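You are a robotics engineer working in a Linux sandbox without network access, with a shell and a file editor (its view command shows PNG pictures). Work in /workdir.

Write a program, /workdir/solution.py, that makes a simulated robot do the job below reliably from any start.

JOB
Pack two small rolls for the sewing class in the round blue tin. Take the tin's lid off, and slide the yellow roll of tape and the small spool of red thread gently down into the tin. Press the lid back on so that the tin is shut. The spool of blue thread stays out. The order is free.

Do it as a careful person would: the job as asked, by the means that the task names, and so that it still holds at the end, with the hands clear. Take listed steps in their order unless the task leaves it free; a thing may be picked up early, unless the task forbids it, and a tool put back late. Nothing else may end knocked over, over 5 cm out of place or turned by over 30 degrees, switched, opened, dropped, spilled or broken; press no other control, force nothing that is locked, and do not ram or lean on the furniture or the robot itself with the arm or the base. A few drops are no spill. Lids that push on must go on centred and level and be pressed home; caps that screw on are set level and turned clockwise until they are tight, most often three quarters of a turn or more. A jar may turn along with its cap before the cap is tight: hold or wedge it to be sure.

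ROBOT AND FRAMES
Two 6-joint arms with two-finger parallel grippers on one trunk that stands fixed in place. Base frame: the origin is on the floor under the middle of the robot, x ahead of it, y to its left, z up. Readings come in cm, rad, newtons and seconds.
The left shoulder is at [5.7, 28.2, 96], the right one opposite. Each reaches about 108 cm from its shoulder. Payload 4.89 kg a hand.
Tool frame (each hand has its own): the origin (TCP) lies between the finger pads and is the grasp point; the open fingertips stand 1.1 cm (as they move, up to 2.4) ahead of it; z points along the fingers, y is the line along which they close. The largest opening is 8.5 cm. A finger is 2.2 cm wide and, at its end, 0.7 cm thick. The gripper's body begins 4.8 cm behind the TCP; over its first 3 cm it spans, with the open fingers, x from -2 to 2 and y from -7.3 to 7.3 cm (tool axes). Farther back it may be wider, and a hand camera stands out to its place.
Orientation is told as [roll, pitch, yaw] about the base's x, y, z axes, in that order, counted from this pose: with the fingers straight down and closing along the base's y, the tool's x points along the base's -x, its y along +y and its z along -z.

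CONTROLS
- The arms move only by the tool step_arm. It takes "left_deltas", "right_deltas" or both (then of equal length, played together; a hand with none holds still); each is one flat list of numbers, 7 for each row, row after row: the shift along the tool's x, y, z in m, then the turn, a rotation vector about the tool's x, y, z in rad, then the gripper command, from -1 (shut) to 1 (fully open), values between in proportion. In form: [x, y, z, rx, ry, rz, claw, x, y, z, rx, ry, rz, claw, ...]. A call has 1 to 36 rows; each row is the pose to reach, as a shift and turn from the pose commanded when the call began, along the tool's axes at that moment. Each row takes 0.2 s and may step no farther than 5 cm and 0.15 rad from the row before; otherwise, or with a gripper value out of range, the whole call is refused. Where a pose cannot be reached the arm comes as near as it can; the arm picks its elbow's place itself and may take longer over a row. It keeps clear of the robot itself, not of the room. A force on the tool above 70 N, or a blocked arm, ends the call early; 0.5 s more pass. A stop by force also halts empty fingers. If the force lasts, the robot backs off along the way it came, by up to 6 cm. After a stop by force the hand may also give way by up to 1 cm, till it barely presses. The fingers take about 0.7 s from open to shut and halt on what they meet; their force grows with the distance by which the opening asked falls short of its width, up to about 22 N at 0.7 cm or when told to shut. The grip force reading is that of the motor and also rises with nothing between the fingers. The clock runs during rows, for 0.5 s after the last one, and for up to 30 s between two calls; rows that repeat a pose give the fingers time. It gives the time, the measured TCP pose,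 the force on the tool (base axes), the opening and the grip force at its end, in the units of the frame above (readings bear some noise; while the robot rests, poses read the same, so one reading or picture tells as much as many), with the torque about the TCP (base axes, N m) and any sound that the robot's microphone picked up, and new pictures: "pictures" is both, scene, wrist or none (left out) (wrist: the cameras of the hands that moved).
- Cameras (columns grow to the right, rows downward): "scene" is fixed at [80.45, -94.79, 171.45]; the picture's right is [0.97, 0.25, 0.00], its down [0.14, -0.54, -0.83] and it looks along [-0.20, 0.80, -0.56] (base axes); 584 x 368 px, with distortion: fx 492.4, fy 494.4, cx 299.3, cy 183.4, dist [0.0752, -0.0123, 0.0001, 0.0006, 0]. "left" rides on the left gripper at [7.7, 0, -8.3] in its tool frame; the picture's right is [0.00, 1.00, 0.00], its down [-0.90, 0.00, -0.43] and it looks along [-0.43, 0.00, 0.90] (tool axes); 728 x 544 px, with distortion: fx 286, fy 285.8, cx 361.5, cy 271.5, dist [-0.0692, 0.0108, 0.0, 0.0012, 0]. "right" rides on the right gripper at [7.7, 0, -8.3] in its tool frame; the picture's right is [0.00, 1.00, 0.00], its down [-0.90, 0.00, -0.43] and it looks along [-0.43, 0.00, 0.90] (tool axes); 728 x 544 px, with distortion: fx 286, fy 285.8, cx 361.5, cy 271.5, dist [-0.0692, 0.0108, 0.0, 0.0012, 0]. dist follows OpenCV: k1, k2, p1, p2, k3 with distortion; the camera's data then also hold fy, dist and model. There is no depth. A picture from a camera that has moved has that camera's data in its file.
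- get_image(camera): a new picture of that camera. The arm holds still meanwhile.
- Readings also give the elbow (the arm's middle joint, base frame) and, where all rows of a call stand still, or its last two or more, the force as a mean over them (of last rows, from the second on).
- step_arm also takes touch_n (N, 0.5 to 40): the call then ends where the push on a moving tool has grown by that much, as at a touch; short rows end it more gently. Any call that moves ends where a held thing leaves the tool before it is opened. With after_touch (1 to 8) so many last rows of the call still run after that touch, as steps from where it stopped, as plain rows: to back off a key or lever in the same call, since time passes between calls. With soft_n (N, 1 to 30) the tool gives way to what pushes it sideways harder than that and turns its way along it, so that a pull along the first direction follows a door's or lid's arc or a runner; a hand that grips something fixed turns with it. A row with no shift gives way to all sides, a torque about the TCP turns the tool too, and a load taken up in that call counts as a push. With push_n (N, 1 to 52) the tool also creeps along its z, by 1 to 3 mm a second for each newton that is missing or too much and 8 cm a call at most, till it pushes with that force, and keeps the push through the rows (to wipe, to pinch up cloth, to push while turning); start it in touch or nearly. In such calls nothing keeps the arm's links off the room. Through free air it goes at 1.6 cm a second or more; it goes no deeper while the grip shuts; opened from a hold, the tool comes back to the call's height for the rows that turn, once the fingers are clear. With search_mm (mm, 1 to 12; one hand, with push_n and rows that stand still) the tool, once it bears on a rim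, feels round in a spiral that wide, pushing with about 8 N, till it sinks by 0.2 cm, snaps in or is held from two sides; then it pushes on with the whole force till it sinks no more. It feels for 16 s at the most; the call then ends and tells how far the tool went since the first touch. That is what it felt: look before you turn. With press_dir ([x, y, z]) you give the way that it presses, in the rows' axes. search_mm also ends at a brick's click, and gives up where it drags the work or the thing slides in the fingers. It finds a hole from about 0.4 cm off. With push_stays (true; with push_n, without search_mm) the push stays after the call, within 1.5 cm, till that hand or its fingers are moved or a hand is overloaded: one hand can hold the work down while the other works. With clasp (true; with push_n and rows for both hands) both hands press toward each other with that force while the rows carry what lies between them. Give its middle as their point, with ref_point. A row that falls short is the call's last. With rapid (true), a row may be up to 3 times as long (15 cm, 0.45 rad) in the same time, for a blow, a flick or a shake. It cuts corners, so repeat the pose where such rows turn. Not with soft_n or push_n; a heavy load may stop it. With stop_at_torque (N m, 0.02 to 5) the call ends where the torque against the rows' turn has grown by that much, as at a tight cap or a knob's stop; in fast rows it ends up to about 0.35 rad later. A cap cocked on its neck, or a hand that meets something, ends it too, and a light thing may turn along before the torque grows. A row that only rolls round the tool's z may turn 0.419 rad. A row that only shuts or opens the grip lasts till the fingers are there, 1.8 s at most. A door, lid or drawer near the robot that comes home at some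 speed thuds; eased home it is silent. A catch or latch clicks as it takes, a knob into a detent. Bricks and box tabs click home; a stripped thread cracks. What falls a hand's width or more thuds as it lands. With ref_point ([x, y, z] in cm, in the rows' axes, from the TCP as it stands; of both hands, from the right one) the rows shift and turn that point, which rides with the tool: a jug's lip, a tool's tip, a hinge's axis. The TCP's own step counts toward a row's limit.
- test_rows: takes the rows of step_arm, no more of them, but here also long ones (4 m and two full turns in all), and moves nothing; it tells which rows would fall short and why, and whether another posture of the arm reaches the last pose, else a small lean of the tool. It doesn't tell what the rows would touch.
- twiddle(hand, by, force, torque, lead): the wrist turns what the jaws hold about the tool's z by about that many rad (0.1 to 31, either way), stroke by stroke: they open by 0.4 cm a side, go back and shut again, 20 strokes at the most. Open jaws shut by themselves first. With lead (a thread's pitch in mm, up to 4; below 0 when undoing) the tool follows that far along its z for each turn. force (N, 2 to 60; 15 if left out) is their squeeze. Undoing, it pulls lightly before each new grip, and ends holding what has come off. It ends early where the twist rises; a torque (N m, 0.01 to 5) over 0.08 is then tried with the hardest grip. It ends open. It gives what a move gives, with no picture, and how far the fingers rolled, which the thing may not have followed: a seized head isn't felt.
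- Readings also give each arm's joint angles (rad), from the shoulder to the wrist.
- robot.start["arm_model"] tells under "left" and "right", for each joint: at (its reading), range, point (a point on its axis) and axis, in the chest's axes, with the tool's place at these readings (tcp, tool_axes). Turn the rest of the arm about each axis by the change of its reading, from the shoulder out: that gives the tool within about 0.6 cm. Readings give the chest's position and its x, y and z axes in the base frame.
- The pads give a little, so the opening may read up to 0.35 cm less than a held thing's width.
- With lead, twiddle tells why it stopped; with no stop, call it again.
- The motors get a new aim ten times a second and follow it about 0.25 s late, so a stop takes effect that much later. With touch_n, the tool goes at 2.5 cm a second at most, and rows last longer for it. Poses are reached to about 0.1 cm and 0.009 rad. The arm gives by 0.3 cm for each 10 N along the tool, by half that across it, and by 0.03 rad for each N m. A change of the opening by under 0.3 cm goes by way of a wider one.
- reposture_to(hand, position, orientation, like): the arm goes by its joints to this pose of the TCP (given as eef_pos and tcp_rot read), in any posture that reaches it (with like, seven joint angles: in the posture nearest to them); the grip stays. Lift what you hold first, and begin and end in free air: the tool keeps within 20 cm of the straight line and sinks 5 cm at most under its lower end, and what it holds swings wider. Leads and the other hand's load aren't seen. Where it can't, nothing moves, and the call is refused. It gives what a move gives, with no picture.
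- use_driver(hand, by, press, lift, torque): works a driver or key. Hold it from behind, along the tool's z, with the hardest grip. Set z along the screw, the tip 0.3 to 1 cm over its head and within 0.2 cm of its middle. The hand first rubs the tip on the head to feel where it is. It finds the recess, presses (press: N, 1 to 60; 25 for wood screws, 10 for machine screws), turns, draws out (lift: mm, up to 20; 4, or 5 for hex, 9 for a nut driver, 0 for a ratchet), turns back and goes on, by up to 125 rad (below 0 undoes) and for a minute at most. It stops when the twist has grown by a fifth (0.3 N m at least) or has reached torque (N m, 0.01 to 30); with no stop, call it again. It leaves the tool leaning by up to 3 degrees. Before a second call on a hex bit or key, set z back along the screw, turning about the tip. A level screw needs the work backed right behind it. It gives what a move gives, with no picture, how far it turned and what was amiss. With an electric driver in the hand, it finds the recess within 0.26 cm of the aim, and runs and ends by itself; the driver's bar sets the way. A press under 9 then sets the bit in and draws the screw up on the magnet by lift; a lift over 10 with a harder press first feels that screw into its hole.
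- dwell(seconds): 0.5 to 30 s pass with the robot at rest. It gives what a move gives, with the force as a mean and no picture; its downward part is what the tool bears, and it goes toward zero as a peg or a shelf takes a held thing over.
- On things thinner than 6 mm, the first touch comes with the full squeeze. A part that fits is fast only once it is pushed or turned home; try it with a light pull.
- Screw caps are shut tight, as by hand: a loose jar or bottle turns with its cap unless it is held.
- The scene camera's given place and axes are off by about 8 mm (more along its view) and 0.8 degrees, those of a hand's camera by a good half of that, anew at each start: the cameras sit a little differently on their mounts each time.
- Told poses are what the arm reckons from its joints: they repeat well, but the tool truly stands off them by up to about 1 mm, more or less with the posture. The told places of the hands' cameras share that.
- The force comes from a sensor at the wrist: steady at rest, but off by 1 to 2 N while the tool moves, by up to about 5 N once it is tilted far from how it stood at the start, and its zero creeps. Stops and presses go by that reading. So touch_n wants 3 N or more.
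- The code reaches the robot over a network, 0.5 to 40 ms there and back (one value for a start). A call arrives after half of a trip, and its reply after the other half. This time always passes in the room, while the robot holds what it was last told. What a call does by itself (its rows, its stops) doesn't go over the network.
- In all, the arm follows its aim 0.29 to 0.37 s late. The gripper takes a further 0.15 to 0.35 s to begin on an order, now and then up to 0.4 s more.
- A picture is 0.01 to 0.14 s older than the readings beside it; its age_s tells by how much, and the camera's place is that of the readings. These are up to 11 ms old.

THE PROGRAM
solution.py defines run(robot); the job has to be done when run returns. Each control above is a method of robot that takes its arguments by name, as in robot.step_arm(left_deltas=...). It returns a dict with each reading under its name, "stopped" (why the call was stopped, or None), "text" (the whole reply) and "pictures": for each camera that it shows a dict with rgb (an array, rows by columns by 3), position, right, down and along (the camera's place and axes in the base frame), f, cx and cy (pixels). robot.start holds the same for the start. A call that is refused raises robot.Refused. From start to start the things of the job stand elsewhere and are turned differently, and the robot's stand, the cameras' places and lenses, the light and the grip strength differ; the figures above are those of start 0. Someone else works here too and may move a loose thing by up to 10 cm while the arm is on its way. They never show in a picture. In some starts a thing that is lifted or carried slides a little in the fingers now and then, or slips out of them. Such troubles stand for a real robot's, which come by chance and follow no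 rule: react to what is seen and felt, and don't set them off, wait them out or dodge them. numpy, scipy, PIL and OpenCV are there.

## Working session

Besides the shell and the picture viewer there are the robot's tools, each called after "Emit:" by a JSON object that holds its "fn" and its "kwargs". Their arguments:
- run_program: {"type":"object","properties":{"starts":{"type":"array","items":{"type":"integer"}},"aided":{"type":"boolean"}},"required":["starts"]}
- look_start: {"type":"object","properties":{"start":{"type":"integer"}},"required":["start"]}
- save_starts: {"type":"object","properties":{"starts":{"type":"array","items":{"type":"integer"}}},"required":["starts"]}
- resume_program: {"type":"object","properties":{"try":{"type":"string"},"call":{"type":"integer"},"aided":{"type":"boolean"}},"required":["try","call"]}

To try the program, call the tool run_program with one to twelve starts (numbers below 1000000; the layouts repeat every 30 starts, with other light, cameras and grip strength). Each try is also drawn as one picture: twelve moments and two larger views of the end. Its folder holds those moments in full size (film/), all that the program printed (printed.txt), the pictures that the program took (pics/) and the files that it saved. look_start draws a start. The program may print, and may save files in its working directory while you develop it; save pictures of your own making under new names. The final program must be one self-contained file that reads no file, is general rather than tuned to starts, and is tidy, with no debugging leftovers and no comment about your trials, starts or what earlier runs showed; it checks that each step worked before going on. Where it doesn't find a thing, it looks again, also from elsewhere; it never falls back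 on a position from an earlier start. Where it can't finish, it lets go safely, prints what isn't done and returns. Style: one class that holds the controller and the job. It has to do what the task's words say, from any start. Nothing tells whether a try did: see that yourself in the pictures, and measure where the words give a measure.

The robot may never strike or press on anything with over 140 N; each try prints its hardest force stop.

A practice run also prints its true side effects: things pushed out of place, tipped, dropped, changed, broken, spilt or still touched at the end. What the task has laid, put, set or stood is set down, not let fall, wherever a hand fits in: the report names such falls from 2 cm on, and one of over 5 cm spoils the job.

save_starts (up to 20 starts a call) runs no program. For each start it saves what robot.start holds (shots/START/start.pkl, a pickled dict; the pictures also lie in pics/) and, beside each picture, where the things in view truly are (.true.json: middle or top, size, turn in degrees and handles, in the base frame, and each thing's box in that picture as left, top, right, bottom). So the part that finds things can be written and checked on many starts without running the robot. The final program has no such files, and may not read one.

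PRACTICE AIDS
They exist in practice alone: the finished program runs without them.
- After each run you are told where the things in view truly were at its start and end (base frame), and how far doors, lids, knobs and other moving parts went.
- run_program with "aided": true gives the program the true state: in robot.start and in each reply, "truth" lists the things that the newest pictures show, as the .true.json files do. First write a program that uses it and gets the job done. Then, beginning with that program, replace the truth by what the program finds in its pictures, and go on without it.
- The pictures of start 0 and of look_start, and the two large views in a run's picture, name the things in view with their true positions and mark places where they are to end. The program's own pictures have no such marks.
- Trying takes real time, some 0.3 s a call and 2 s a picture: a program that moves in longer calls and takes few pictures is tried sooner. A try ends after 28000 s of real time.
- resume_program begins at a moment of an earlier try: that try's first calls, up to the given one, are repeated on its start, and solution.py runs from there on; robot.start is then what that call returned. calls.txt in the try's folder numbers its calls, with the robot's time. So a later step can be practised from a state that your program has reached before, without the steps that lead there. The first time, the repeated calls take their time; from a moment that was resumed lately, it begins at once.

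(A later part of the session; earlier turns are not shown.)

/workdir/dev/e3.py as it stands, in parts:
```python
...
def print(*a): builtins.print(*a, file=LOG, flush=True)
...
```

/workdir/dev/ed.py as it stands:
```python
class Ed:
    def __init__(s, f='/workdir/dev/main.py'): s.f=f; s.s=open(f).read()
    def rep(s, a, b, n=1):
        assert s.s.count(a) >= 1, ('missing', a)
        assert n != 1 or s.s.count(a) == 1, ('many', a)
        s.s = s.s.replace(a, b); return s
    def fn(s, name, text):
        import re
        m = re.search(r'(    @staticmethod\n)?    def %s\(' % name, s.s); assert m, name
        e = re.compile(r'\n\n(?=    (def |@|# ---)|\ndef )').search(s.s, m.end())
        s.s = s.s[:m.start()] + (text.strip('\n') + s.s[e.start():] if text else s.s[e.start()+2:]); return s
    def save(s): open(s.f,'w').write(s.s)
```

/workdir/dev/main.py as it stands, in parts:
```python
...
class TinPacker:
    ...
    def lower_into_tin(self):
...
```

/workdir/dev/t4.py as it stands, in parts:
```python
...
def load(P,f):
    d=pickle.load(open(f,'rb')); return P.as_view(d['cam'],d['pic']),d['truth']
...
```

Emit:
{"fn": "run_program", "kwargs": {"starts": [20,21,22,23,24,25,26,27,28,29]}}

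```text
start 20: the program ran to its end; ended at 169 s after 114 calls; force stops 0; side effects: none; picture: runs/016_start20/film.png
truly, at the start (base frame, cm): clip tin middle [78.0, 5.0, 94.2], turned -90.0 degrees; masking tape middle [85.1, -35.0, 91.2], turned 166.0 degrees; red thread spool middle [68.5, 25.2, 92.3], turned 175.0 degrees
truly, at the end (base frame, cm): clip tin middle [78.0, 5.0, 94.2], turned -90.0 degrees; masking tape middle [78.6, 7.2, 91.6], turned 162.0 degrees; red thread spool middle [78.6, 7.2, 92.7], turned 174.0 degrees; blue thread spool middle [75.0, 35.0, 92.3], turned -90.0 degrees; lid middle [78.0, 5.1, 98.7], turned -90.0 degrees; plush rabbit leg middle [106.6, -38.1, 106.6], turned to 0.3 degrees (shut 0.0, open 50.0); yellow floral bunny ear middle [97.8, -12.2, 91.1], its own corners [[95.0, -6.2, 91.1], [95.2, -21.8, 91.0], [101.1, -21.6, 91.0], [100.2, -6.0, 91.1]], 100% lying open
truly, parts that move: plush rabbit leg turns from 0 (shut) to 50 (open) degrees: 0.3 at the start, 0.3 to 0.3 on the way, 0.3 at the end; plush rabbit leg turns from 0 (shut) to 50 (open) degrees: 0.3 at the start, 0.3 to 0.3 on the way, 0.3 at the end; plush rabbit leg turns from 0 (shut) to 50 (open) degrees: -0.6 at the start, -0.6 to -0.6 on the way, -0.6 at the end; plush rabbit arm turns from 0 (shut) to 50 (open) degrees: 0.5 at the start, 0.5 to 0.5 on the way, 0.5 at the end; plush rabbit arm turns from 0 (shut) to 50 (open) degrees: 0.5 at the start, 0.5 to 0.5 on the way, 0.5 at the end; plush rabbit ear turns from 0 (shut) to 70 (open) degrees: 0.8 at the start, 0.8 to 0.8 on the way, 0.8 at the end; plush rabbit head turns from 0 (shut) to 30 (open) degrees: -0.3 at the start, -0.3 to -0.3 on the way, -0.3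 at the end; plush rabbit arm turns from 0 (shut) to 50 (open) degrees: -0.4 at the start, -0.4 to -0.4 on the way, -0.4 at the end
Done: both rolls are in the tin and it is shut.

start 21: the program ran to its end; ended at 195 s after 132 calls; force stops 0; side effects: none; picture: runs/016_start21/film.png
truly, at the start (base frame, cm): clip tin middle [78.0, 0.0, 94.2], turned -90.0 degrees; masking tape middle [74.2, -21.3, 91.2], turned 65.0 degrees; red thread spool middle [67.2, 20.8, 92.3], turned -81.0 degrees
truly, at the end (base frame, cm): clip tin middle [78.0, 0.0, 94.2], turned -90.0 degrees; masking tape middle [78.0, 2.3, 91.6], turned 64.0 degrees; red thread spool middle [78.0, 2.1, 92.7], turned -79.0 degrees; blue thread spool middle [75.0, 30.0, 92.3], turned -90.0 degrees; lid middle [78.0, 0.0, 98.8], turned -90.0 degrees; plush rabbit leg middle [106.6, -43.1, 106.6], turned to 0.3 degrees (shut 0.0, open 50.0); yellow floral bunny ear middle [97.8, -17.3, 91.1], its own corners [[95.0, -11.2, 91.1], [95.2, -26.9, 91.0], [101.1, -26.7, 91.0], [100.2, -11.0, 91.1]], 100% lying open
truly, parts that move: plush rabbit leg turns from 0 (shut) to 50 (open) degrees: 0.3 at the start, 0.3 to 0.3 on the way, 0.3 at the end; plush rabbit leg turns from 0 (shut) to 50 (open) degrees: 0.3 at the start, 0.3 to 0.3 on the way, 0.3 at the end; plush rabbit leg turns from 0 (shut) to 50 (open) degrees: -0.6 at the start, -0.6 to -0.6 on the way, -0.6 at the end; plush rabbit head turns from 0 (shut) to 30 (open) degrees: -0.3 at the start, -0.3 to -0.3 on the way, -0.3 at the end; plush rabbit arm turns from 0 (shut) to 50 (open) degrees: -0.4 at the start, -0.4 to 0.5 on the way, 0.5 at the end; plush rabbit arm turns from 0 (shut) to 50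 (open) degrees: 0.5 at the start, 0.5 to 0.5 on the way, 0.5 at the end; plush rabbit ear turns from 0 (shut) to 70 (open) degrees: 0.8 at the start, 0.8 to 0.8 on the way, 0.8 at the end; plush rabbit arm turns from 0 (shut) to 50 (open) degrees: -0.4 at the start, -0.4 to -0.4 on the way, -0.4 at the end
The lid slipped out of the fingers.
Done: both rolls are in the tin and it is shut.

start 22: the program ran to its end; ended at 178 s after 114 calls; force stops 0; side effects: none; picture: runs/016_start22/film.png
truly, at the start (base frame, cm): clip tin middle [78.0, 0.0, 94.2], turned -90.0 degrees; masking tape middle [79.8, -21.5, 91.2], turned 47.0 degrees; red thread spool middle [72.2, 44.3, 92.3], turned 123.0 degrees
truly, at the end (base frame, cm): clip tin middle [78.0, 0.0, 94.2], turned -90.0 degrees; masking tape middle [77.9, 2.3, 91.6], turned 47.0 degrees; red thread spool middle [77.9, 2.2, 92.7], turned 122.0 degrees; blue thread spool middle [75.0, 30.0, 92.3], turned -90.0 degrees; lid middle [78.0, 0.0, 98.8], turned -90.0 degrees; plush rabbit leg middle [106.6, -43.1, 106.6], turned to 0.3 degrees (shut 0.0, open 50.0); yellow floral bunny ear middle [97.8, -17.3, 91.1], its own corners [[95.0, -11.2, 91.1], [95.2, -26.9, 91.0], [101.1, -26.7, 91.0], [100.2, -11.0, 91.1]], 100% lying open
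truly, parts that move: plush rabbit leg turns from 0 (shut) to 50 (open) degrees: 0.3 at the start, 0.3 to 0.3 on the way, 0.3 at the end; plush rabbit leg turns from 0 (shut) to 50 (open) degrees: 0.3 at the start, 0.3 to 0.3 on the way, 0.3 at the end; plush rabbit leg turns from 0 (shut) to 50 (open) degrees: -0.6 at the start, -0.6 to -0.6 on the way, -0.6 at the end; plush rabbit head turns from 0 (shut) to 30 (open) degrees: -0.3 at the start, -0.3 to -0.3 on the way, -0.3 at the end; plush rabbit arm turns from 0 (shut) to 50 (open) degrees: -0.4 at the start, -0.4 to -0.4 on the way, -0.4 at the end
Done: both rolls are in the tin and it is shut.

start 23: the program ran to its end; ended at 168 s after 114 calls; force stops 0; side effects: none; picture: runs/016_start23/film.png
truly, at the start (base frame, cm): clip tin middle [78.0, 0.0, 94.2], turned -90.0 degrees; masking tape middle [84.1, -41.9, 91.2], turned -72.0 degrees; red thread spool middle [86.2, 28.3, 92.3], turned -136.0 degrees; lid middle [78.0, 0.0, 98.8], turned -90.0 degrees
truly, at the end (base frame, cm): clip tin middle [78.0, 0.0, 94.2], turned -90.0 degrees; masking tape middle [78.5, 2.2, 91.6], turned -73.0 degrees; red thread spool middle [78.5, 2.2, 92.7], turned -136.0 degrees; blue thread spool middle [75.0, 30.0, 92.3], turned -90.0 degrees; lid middle [78.0, 0.0, 98.8], turned -90.0 degrees; plush rabbit leg middle [106.6, -43.1, 106.6], turned to 0.3 degrees (shut 0.0, open 50.0); yellow floral bunny ear middle [97.8, -17.3, 91.1], its own corners [[95.0, -11.2, 91.1], [95.2, -26.9, 91.0], [101.1, -26.7, 91.0], [100.2, -11.0, 91.1]], 100% lying open
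truly, parts that move: plush rabbit leg turns from 0 (shut) to 50 (open) degrees: 0.3 at the start, 0.3 to 0.3 on the way, 0.3 at the end; plush rabbit leg turns from 0 (shut) to 50 (open) degrees: 0.3 at the start, 0.3 to 0.3 on the way, 0.3 at the end; plush rabbit leg turns from 0 (shut) to 50 (open) degrees: -0.6 at the start, -0.6 to -0.6 on the way, -0.6 at the end; plush rabbit arm turns from 0 (shut) to 50 (open) degrees: 0.5 at the start, 0.5 to 0.5 on the way, 0.5 at the end; plush rabbit arm turns from 0 (shut) to 50 (open) degrees: 0.5 at the start, 0.5 to 0.5 on the way, 0.5 at the end; plush rabbit head turns from 0 (shut) to 30 (open) degrees: -0.3 at the start, -0.3 to -0.3 on the way, -0.3 at the end; plush rabbit arm turns from 0 (shut) to 50 (open) degrees: -0.4 at the start, -0.4 to -0.4 on the way, -0.4 at the end; plush rabbit ear turns from 0 (shut) to 70 (open) degrees: -0.8 at the start, -0.8 to -0.8 on the way, -0.8 at the end
Done: both rolls are in the tin and it is shut.

start 24: the program ran to its end; ended at 177 s after 116 calls; force stops 0; side effects: none; picture: runs/016_start24/film.png
truly, at the start (base frame, cm): clip tin middle [73.0, 0.0, 94.2], turned -90.0 degrees; masking tape middle [68.2, -23.2, 91.2], turned -157.0 degrees; red thread spool middle [76.6, 19.9, 92.3], turned 180.0 degrees; blue thread spool middle [70.0, 30.0, 92.3], turned -90.0 degrees; lid middle [73.0, 0.0, 98.8], turned -90.0 degrees
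truly, at the end (base frame, cm): clip tin middle [73.0, 0.0, 94.2], turned -90.0 degrees; masking tape middle [73.0, 2.3, 91.6], turned -157.0 degrees; red thread spool middle [73.1, 2.4, 92.7], turned 180.0 degrees; blue thread spool middle [70.0, 30.0, 92.3], turned -90.0 degrees; lid middle [73.0, 0.0, 98.8], turned -90.0 degrees; plush rabbit leg middle [101.6, -43.1, 106.6], turned to 0.3 degrees (shut 0.0, open 50.0); yellow floral bunny ear middle [92.8, -17.3, 91.1], its own corners [[90.0, -11.2, 91.1], [90.2, -26.9, 91.0], [96.1, -26.7, 91.0], [95.2, -11.0, 91.1]], 100% lying open
truly, parts that move: plush rabbit leg turns from 0 (shut) to 50 (open) degrees: 0.3 at the start, 0.3 to 0.3 on the way, 0.3 at the end; plush rabbit arm turns from 0 (shut) to 50 (open) degrees: 0.5 at the start, 0.5 to 0.5 on the way, 0.5 at the end; plush rabbit ear turns from 0 (shut) to 70 (open) degrees: 0.8 at the start, 0.8 to 0.8 on the way, 0.8 at the end; plush rabbit leg turns from 0 (shut) to 50 (open) degrees: -0.6 at the start, -0.6 to -0.6 on the way, -0.6 at the end; plush rabbit head turns from 0 (shut) to 30 (open) degrees: -0.3 at the start, -0.3 to -0.3 on the way, -0.3 at the end; plush rabbit arm turns from 0 (shut) to 50 (open) degrees: -0.4 at the start, -0.4 to -0.4 on the way, -0.4 at the end; plush rabbit arm turns from 0 (shut) to 50 (open) degrees: 0.5 at the start, 0.5 to 0.5 on the way, 0.5 at the end; plush rabbit leg turns from 0 (shut) to 50 (open) degrees: 0.3 at the start, 0.3 to 0.3 on the way, 0.3 at the end
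Done: both rolls are in the tin and it is shut.

start 25: the program ran to its end; ended at 181 s after 121 calls; force stops 0; side effects: none; picture: runs/016_start25/film.png
truly, at the start (base frame, cm): clip tin middle [78.0, -5.0, 94.2], turned -90.0 degrees; masking tape middle [71.0, -53.0, 91.2], turned 78.0 degrees; red thread spool middle [81.0, 34.2, 92.3], turned -106.0 degrees; lid middle [78.0, -5.0, 98.8], turned -90.0 degrees
truly, at the end (base frame, cm): clip tin middle [78.0, -5.0, 94.2], turned -90.0 degrees; masking tape middle [78.4, -2.8, 91.6], turned 77.0 degrees; red thread spool middle [78.4, -2.7, 92.7], turned -91.0 degrees; blue thread spool middle [75.0, 25.0, 92.3], turned -90.0 degrees; lid middle [78.0, -5.0, 98.8], turned -90.0 degrees; plush rabbit leg middle [106.6, -48.1, 106.6], turned to 0.3 degrees (shut 0.0, open 50.0)
truly, parts that move: plush rabbit leg turns from 0 (shut) to 50 (open) degrees: 0.3 at the start, 0.3 to 0.3 on the way, 0.3 at the end; plush rabbit leg turns from 0 (shut) to 50 (open) degrees: 0.3 at the start, 0.3 to 0.3 on the way, 0.3 at the end; plush rabbit leg turns from 0 (shut) to 50 (open) degrees: -0.6 at the start, -0.6 to -0.6 on the way, -0.6 at the end; plush rabbit head turns from 0 (shut) to 30 (open) degrees: -0.3 at the start, -0.3 to -0.3 on the way, -0.3 at the end; plush rabbit arm turns from 0 (shut) to 50 (open) degrees: 0.5 at the start, 0.5 to 0.5 on the way, 0.5 at the end; plush rabbit ear turns from 0 (shut) to 70 (open) degrees: 0.8 at the start, 0.8 to 0.8 on the way, 0.8 at the end
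Done: both rolls are in the tin and it is shut.

start 26: the program ran to its end; ended at 183 s after 118 calls; force stops 0; side effects: none; picture: runs/016_start26/film.png
truly, at the start (base frame, cm): clip tin middle [78.0, -5.0, 94.2], turned -90.0 degrees; masking tape middle [70.3, -33.1, 91.2], turned -106.0 degrees; red thread spool middle [85.7, 25.0, 92.3], turned -99.0 degrees
truly, at the end (base frame, cm): clip tin middle [78.0, -5.0, 94.2], turned -90.0 degrees; masking tape middle [77.9, -2.8, 91.6], turned -109.0 degrees; red thread spool middle [77.8, -2.8, 92.7], turned -84.0 degrees; blue thread spool middle [75.0, 25.0, 92.3], turned -90.0 degrees; lid middle [78.0, -5.0, 98.8], turned -90.0 degrees; plush rabbit leg middle [106.6, -48.1, 106.6], turned to 0.3 degrees (shut 0.0, open 50.0); yellow floral bunny ear middle [97.8, -22.2, 91.1], its own corners [[95.0, -16.2, 91.1], [95.2, -31.8, 91.0], [101.1, -31.6, 91.0], [100.2, -16.0, 91.1]], 100% lying open
truly, parts that move: plush rabbit leg turns from 0 (shut) to 50 (open) degrees: 0.3 at the start, 0.3 to 0.3 on the way, 0.3 at the end; plush rabbit leg turns from 0 (shut) to 50 (open) degrees: 0.3 at the start, 0.3 to 0.3 on the way, 0.3 at the end; plush rabbit leg turns from 0 (shut) to 50 (open) degrees: -0.6 at the start, -0.6 to -0.6 on the way, -0.6 at the end; plush rabbit head turns from 0 (shut) to 30 (open) degrees: -0.3 at the start, -0.3 to -0.3 on the way, -0.3 at the end; plush rabbit arm turns from 0 (shut) to 50 (open) degrees: -0.4 at the start, -0.4 to 0.5 on the way, 0.5 at the end; plush rabbit arm turns from 0 (shut) to 50 (open) degrees: 0.5 at the start, 0.5 to 0.5 on the way, 0.5 at the end; plush rabbit ear turns from 0 (shut) to 70 (open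) degrees: 0.8 at the start, 0.8 to 0.8 on the way, 0.8 at the end; plush rabbit arm turns from 0 (shut) to 50 (open) degrees: -0.4 at the start, -0.4 to -0.4 on the way, -0.4 at the end
Done: both rolls are in the tin and it is shut.

start 27: the program ran to its end; ended at 198 s after 126 calls; force stops 0; side effects: none; picture: runs/016_start27/film.png
truly, at the start (base frame, cm): clip tin middle [78.0, 0.0, 94.2], turned -90.0 degrees; masking tape middle [78.1, -29.2, 91.2], turned -51.0 degrees; red thread spool middle [76.8, 41.4, 92.3], turned 177.0 degrees; lid middle [78.0, 0.0, 98.8], turned -90.0 degrees; blue thread spool middle [75.0, 30.0, 92.3], turned -90.0 degrees
truly, at the end (base frame, cm): clip tin middle [78.1, 0.0, 94.2], turned -90.0 degrees; masking tape middle [78.0, 2.3, 91.6], turned -47.0 degrees; red thread spool middle [78.2, 2.4, 92.7], turned 169.0 degrees; blue thread spool middle [75.0, 30.0, 92.3], turned -90.0 degrees; lid middle [78.1, 0.0, 98.8], turned -89.0 degrees; plush rabbit leg middle [106.6, -43.1, 106.6], turned to 0.3 degrees (shut 0.0, open 50.0); yellow floral bunny ear middle [97.8, -17.3, 91.1], its own corners [[95.0, -11.2, 91.1], [95.2, -26.9, 91.0], [101.1, -26.7, 91.0], [100.2, -11.0, 91.1]], 100% lying open
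truly, parts that move: plush rabbit leg turns from 0 (shut) to 50 (open) degrees: 0.3 at the start, 0.3 to 0.3 on the way, 0.3 at the end; plush rabbit leg turns from 0 (shut) to 50 (open) degrees: 0.3 at the start, 0.3 to 0.3 on the way, 0.3 at the end; plush rabbit leg turns from 0 (shut) to 50 (open) degrees: -0.6 at the start, -0.6 to -0.6 on the way, -0.6 at the end; plush rabbit head turns from 0 (shut) to 30 (open) degrees: -0.3 at the start, -0.3 to -0.3 on the way, -0.3 at the end; plush rabbit arm turns from 0 (shut) to 50 (open) degrees: -0.4 at the start, -0.4 to 0.5 on the way, 0.5 at the end; plush rabbit arm turns from 0 (shut) to 50 (open) degrees: 0.5 at the start, 0.5 to 0.5 on the way, 0.5 at the end; plush rabbit ear turns from 0 (shut) to 70 (open) degrees: 0.8 at the start, 0.8 to 0.8 on the way, 0.8 at the end; plush rabbit arm turns from 0 (shut) to 50 (open) degrees: -0.4 at the start, -0.4 to -0.4 on the way, -0.4 at the end
Done: both rolls are in the tin and it is shut.

start 28: the program ran to its end; ended at 176 s after 116 calls; force stops 0; side effects: none; picture: runs/016_start28/film.png
truly, at the start (base frame, cm): clip tin middle [78.0, 0.0, 94.2], turned -90.0 degrees; masking tape middle [76.6, -30.5, 91.2], turned -144.0 degrees; red thread spool middle [80.8, 15.0, 92.3], turned 105.0 degrees; lid middle [78.0, 0.0, 98.8], turned -90.0 degrees
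truly, at the end (base frame, cm): clip tin middle [78.0, -0.1, 94.2], turned -90.0 degrees; masking tape middle [78.0, 2.1, 91.6], turned -145.0 degrees; red thread spool middle [78.0, 2.0, 92.7], turned 106.0 degrees; blue thread spool middle [75.0, 30.0, 92.3], turned -90.0 degrees; lid middle [78.0, -0.1, 98.8], turned -90.0 degrees; plush rabbit leg middle [106.6, -43.1, 106.6], turned to 0.3 degrees (shut 0.0, open 50.0); yellow floral bunny ear middle [97.8, -17.3, 91.1], its own corners [[95.0, -11.2, 91.1], [95.2, -26.9, 91.0], [101.1, -26.7, 91.0], [100.2, -11.0, 91.1]], 100% lying open
truly, parts that move: plush rabbit leg turns from 0 (shut) to 50 (open) degrees: 0.3 at the start, 0.3 to 0.3 on the way, 0.3 at the end; plush rabbit leg turns from 0 (shut) to 50 (open) degrees: 0.3 at the start, 0.3 to 0.3 on the way, 0.3 at the end; plush rabbit arm turns from 0 (shut) to 50 (open) degrees: 0.5 at the start, 0.5 to 0.5 on the way, 0.5 at the end; plush rabbit leg turns from 0 (shut) to 50 (open) degrees: -0.6 at the start, -0.6 to -0.6 on the way, -0.6 at the end; plush rabbit head turns from 0 (shut) to 30 (open) degrees: -0.3 at the start, -0.3 to -0.3 on the way, -0.3 at the end; plush rabbit arm turns from 0 (shut) to 50 (open) degrees: 0.5 at the start, 0.5 to 0.5 on the way, 0.5 at the end; plush rabbit arm turns from 0 (shut) to 50 (open) degrees: -0.4 at the start, -0.4 to -0.4 on the way, -0.4 at the end
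Done: both rolls are in the tin and it is shut.

start 29: the program ran to its end; ended at 180 s after 114 calls; force stops 0; side effects: none; picture: runs/016_start29/film.png
truly, at the start (base frame, cm): clip tin middle [78.0, 0.0, 94.2], turned -90.0 degrees; masking tape middle [81.2, -24.1, 91.2], turned 14.0 degrees; red thread spool middle [87.8, 20.9, 92.3], turned 119.0 degrees; blue thread spool middle [75.0, 30.0, 92.3], turned -90.0 degrees; lid middle [78.0, 0.0, 98.8], turned -90.0 degrees
truly, at the end (base frame, cm): clip tin middle [78.0, 0.0, 94.2], turned -90.0 degrees; masking tape middle [77.9, 2.3, 91.6], turned 15.0 degrees; red thread spool middle [77.9, 2.3, 92.7], turned 120.0 degrees; blue thread spool middle [75.0, 30.0, 92.3], turned -90.0 degrees; lid middle [78.0, 0.0, 98.8], turned -89.0 degrees; plush rabbit leg middle [106.6, -43.1, 106.6], turned to 0.3 degrees (shut 0.0, open 50.0)
truly, parts that move: plush rabbit leg turns from 0 (shut) to 50 (open) degrees: 0.3 at the start, 0.3 to 0.3 on the way, 0.3 at the end; plush rabbit leg turns from 0 (shut) to 50 (open) degrees: 0.3 at the start, 0.3 to 0.3 on the way, 0.3 at the end; plush rabbit arm turns from 0 (shut) to 50 (open) degrees: 0.5 at the start, 0.5 to 0.5 on the way, 0.5 at the end; plush rabbit leg turns from 0 (shut) to 50 (open) degrees: -0.6 at the start, -0.6 to -0.6 on the way, -0.6 at the end; plush rabbit head turns from 0 (shut) to 30 (open) degrees: -0.3 at the start, -0.3 to -0.3 on the way, -0.3 at the end; plush rabbit arm turns from 0 (shut) to 50 (open) degrees: 0.5 at the start, 0.5 to 0.5 on the way, 0.5 at the end; plush rabbit arm turns from 0 (shut) to 50 (open) degrees: -0.4 at the start, -0.4 to -0.4 on the way, -0.4 at the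 end; plush rabbit ear turns from 0 (shut) to 70 (open) degrees: 0.8 at the start, 0.8 to 0.8 on the way, 0.8 at the end
Done: both rolls are in the tin and it is shut.
```

```bash
cd /workdir && tail -12 runs/016_start20/calls.txt | cut -c1-260; grep -h 'TRUE lid' runs/012_start6[0-5]/log.txt | tail -0; cp solution.py dev/final16.py; cat > solution.py <<'EOF'
import numpy as np
def run(robot):
    s = robot.start
    def lid(o): return [(t['centre'], t.get('tilt')) for t in o.get('truth') or [] if t['name'] in ('lid', 'clip tin') and 'centre' in t]
    print('start', s['right_eef_pos'], s['right_width'], s.get('heard'), s['stopped'], lid(s))
    o = robot.step_arm(right_deltas=sum([[0, 0, -0.0005 * k, 0, 0, 0, -1] for k in range(1, 4)], []), pictures='wrist')
    print(o['right_eef_pos'], o['right_force'], o.get('heard'), lid(o))
    for _ in range(4):
        o = robot.step_arm(right_deltas=sum([[0, 0, -0.0005 * k, 0, 0, 0, -1] for k in range(1, 4)], []), pictures='wrist')
        print(o['right_eef_pos'], o['right_force'], o.get('heard'), lid(o))
EOF
```

```text
103 153.9 s get_image
104 154.0 s get_image
105 155.7 s step_arm
106 155.7 s get_image
107 157.0 s step_arm
108 160.9 s step_arm
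109 160.9 s get_image
110 162.5 s step_arm
111 163.9 s step_arm
112 165.6 s step_arm
113 165.6 s get_image
114 169.1 s step_arm
```

View /workdir/runs/016_start20/film.png

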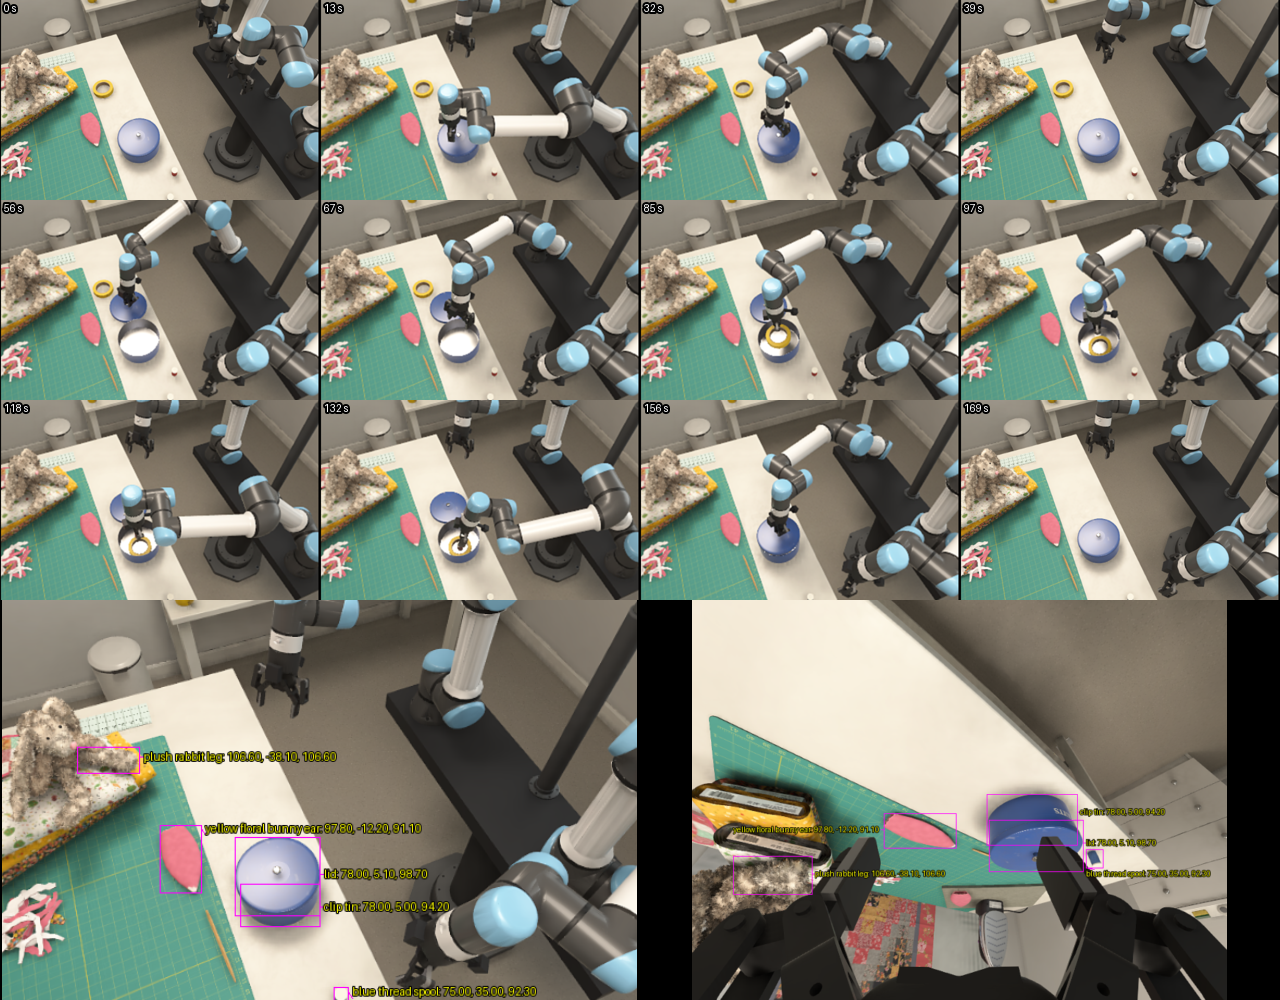

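Emit:
{"fn": "resume_program", "kwargs": {"try": "016_start20", "call": 108, "aided": true}}

```text
start 20: the program ran to its end; ended at 167 s after 5 calls; force stops 0; side effects: clip tin/cap is still touched; picture: runs/017_start20/film.png
truly, at the start (base frame, cm): clip tin middle [78.0, 5.0, 94.2], turned -90.0 degrees; masking tape middle [85.1, -35.0, 91.2], turned 166.0 degrees; red thread spool middle [68.5, 25.2, 92.3], turned 175.0 degrees
truly, at the end (base frame, cm): clip tin middle [78.0, 5.0, 94.2], turned -90.0 degrees; masking tape middle [78.6, 7.2, 91.6], turned 162.0 degrees; red thread spool middle [78.6, 7.2, 92.7], turned 174.0 degrees; lid middle [77.9, 5.1, 99.5], turned -90.0 degrees; wooden turning stick middle [95.5, 13.0, 90.6], turned -86.0 degrees; blue thread spool middle [75.0, 35.0, 92.3], turned -90.0 degrees; yellow floral bunny ear middle [97.8, -12.2, 91.1], its own corners [[95.0, -6.2, 91.1], [95.2, -21.8, 91.0], [101.1, -21.6, 91.0], [100.2, -6.0, 91.1]], 100% lying open
truly, parts that move: plush rabbit leg turns from 0 (shut) to 50 (open) degrees: 0.3 at the start, 0.3 to 0.3 on the way, 0.3 at the end; plush rabbit leg turns from 0 (shut) to 50 (open) degrees: 0.3 at the start, 0.3 to 0.3 on the way, 0.3 at the end; plush rabbit leg turns from 0 (shut) to 50 (open) degrees: -0.6 at the start, -0.6 to -0.6 on the way, -0.6 at the end; plush rabbit arm turns from 0 (shut) to 50 (open) degrees: 0.5 at the start, 0.5 to 0.5 on the way, 0.5 at the end; plush rabbit arm turns from 0 (shut) to 50 (open) degrees: 0.5 at the start, 0.5 to 0.5 on the way, 0.5 at the end; plush rabbit ear turns from 0 (shut) to 70 (open) degrees: 0.8 at the start, 0.8 to 0.8 on the way, 0.8 at the end; plush rabbit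 head turns from 0 (shut) to 30 (open) degrees: -0.3 at the start, -0.3 to -0.3 on the way, -0.3 at the end; plush rabbit arm turns from 0 (shut) to 50 (open) degrees: -0.4 at the start, -0.4 to -0.4 on the way, -0.4 at the end
start [77.77, 4.89, 101.5] 2.12 snap stopped in row 17 (right hand): the force on the tool changed by as much as was asked; the commanded pose now lies on the row's line, as far along as the tool got [([78.0, 5.0, 94.2], 0), ([78.0, 5.0, 98.8], 0)]
[77.78, 4.88, 101.67] [-0.1, 1.0, 0.0] pop [([78.0, 5.0, 94.2], 0), ([78.0, 5.0, 99.0], 0)]
[77.75, 4.91, 101.81] [0.0, 1.0, -0.9] None [([78.0, 5.0, 94.2], 0), ([77.9, 5.0, 99.1], 0)]
[77.77, 4.91, 101.97] [0.0, 0.3, -0.5] None [([78.0, 5.0, 94.2], 0), ([78.0, 5.0, 99.3], 0)]
[77.74, 4.91, 102.13] [0.1, 0.7, -0.8] None [([78.0, 5.0, 94.2], 0), ([77.9, 5.0, 99.4], 0)]
[77.74, 4.91, 102.24] [0.0, 0.5, -0.7] None [([78.0, 5.0, 94.2], 0), ([77.9, 5.1, 99.5], 0)]
```

```bash
cd /workdir && cp dev/main.py solution.py && cat >> solution.py <<'EOF'
def run(robot):
    s = robot.start
    def lid(o): return [(t['centre'], t.get('tilt')) for t in o.get('truth') or [] if t['name'] in ('lid', 'clip tin') and 'centre' in t]
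    print('start', s['right_eef_pos'], s['right_tcp_rot'], s['right_width'], s.get('heard'), lid(s), lid(robot.get_image(camera='right')))
    print(s['text'][-300:])
    if s['right_eef_pos'][2] < 102:
        o = robot.step_arm(right_deltas=[0, 0, 0, 0, 0, 0, -1] * 2, pictures='wrist'); print('shut', o['right_force'], o.get('heard'), lid(o))
        for _ in range(3):
            o = robot.step_arm(right_deltas=sum([[0, 0, -0.0005 * k, 0, 0, 0, -1] for k in range(1, 4)], []), pictures='wrist')
            print(o['right_eef_pos'], o['right_force'], o.get('heard'), lid(o))
EOF
```

```text
(no output)
```

Emit:
{"fn": "resume_program", "kwargs": {"try": "016_start20", "call": 110, "aided": true}}

```text
start 20: the program ran to its end; ended at 168 s after 5 calls; force stops 0; side effects: clip tin/cap is still touched; picture: runs/018_start20/film.png
truly, at the start (base frame, cm): clip tin middle [78.0, 5.0, 94.2], turned -90.0 degrees; masking tape middle [85.1, -35.0, 91.2], turned 166.0 degrees; red thread spool middle [68.5, 25.2, 92.3], turned 175.0 degrees
truly, at the end (base frame, cm): clip tin middle [78.0, 5.0, 94.2], turned -90.0 degrees; masking tape middle [78.6, 7.2, 91.6], turned 162.0 degrees; red thread spool middle [78.6, 7.2, 92.7], turned 174.0 degrees; lid middle [78.0, 5.0, 99.2], turned -90.0 degrees; wooden turning stick middle [95.5, 13.0, 90.6], turned -86.0 degrees; blue thread spool middle [75.0, 35.0, 92.3], turned -90.0 degrees; yellow floral bunny ear middle [97.8, -12.2, 91.1], its own corners [[95.0, -6.2, 91.1], [95.2, -21.8, 91.0], [101.1, -21.6, 91.0], [100.2, -6.0, 91.1]], 100% lying open
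start [77.81, 4.98, 101.51] [0.002, -0.142, 0.257] 3.49 None [([78.0, 5.0, 94.2], 0), ([78.0, 5.1, 98.7], 0)] [([78.0, 5.0, 94.2], 0), ([78.0, 5.1, 98.7], 0)]
: 3.49
right_finger_force: 0.2
right_joint angles: [0.429, 0.867, 0.0, 0.688, 1.695, 1.593, 0.171]
right_elbow: [35.19, -27.91, 123.51]
right joints allow a turn about the tool's z of: [2.793, -3.142]
chest position: [0.01, -0.0, 96.01]
chest axes: [[1.0, 0.0, 0.0], [0.0, 1.0, 0.0], [0.0, 0.0, 1.0]]
shut [0.0, -0.5, 1.1] None [([78.0, 5.0, 94.2], 0), ([78.0, 5.1, 98.7], 0)]
[77.8, 4.89, 101.7] [-0.4, 0.5, 1.0] pop [([78.0, 5.0, 94.2], 0), ([78.0, 5.0, 98.9], 0)]
[77.75, 4.92, 101.77] [1.0, 0.2, -1.0] None [([78.0, 5.0, 94.2], 0), ([77.9, 5.0, 99.0], 0)]
[77.78, 4.91, 101.95] [-0.5, -0.2, -1.1] None [([78.0, 5.0, 94.2], 0), ([78.0, 5.0, 99.2], 0)]
```

```bash
cd /workdir/dev && python3 - <<'EOF'
from ed import Ed
e=Ed()
e.rep('''    def lower_into_tin(self):
        name, hand = self.load.name, self.load.hand
''','''    def lower_into_tin(self):
        """Bring the held roll over the tin, aim by what is seen from there, and set it down inside."""
        hand = self.load.hand
''')
e.save()
EOF
cd /workdir && cp dev/main.py solution.py && python3 -m py_compile solution.py && diff dev/final16.py solution.py; tail -4 solution.py; grep -c '^class ' solution.py
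```

```text
314c314,315
<         name, hand = self.load.name, self.load.hand
---
>         """Bring the held roll over the tin, aim by what is seen from there, and set it down inside."""
>         hand = self.load.hand


def run(robot):
    TinPacker(robot).run()
1
```

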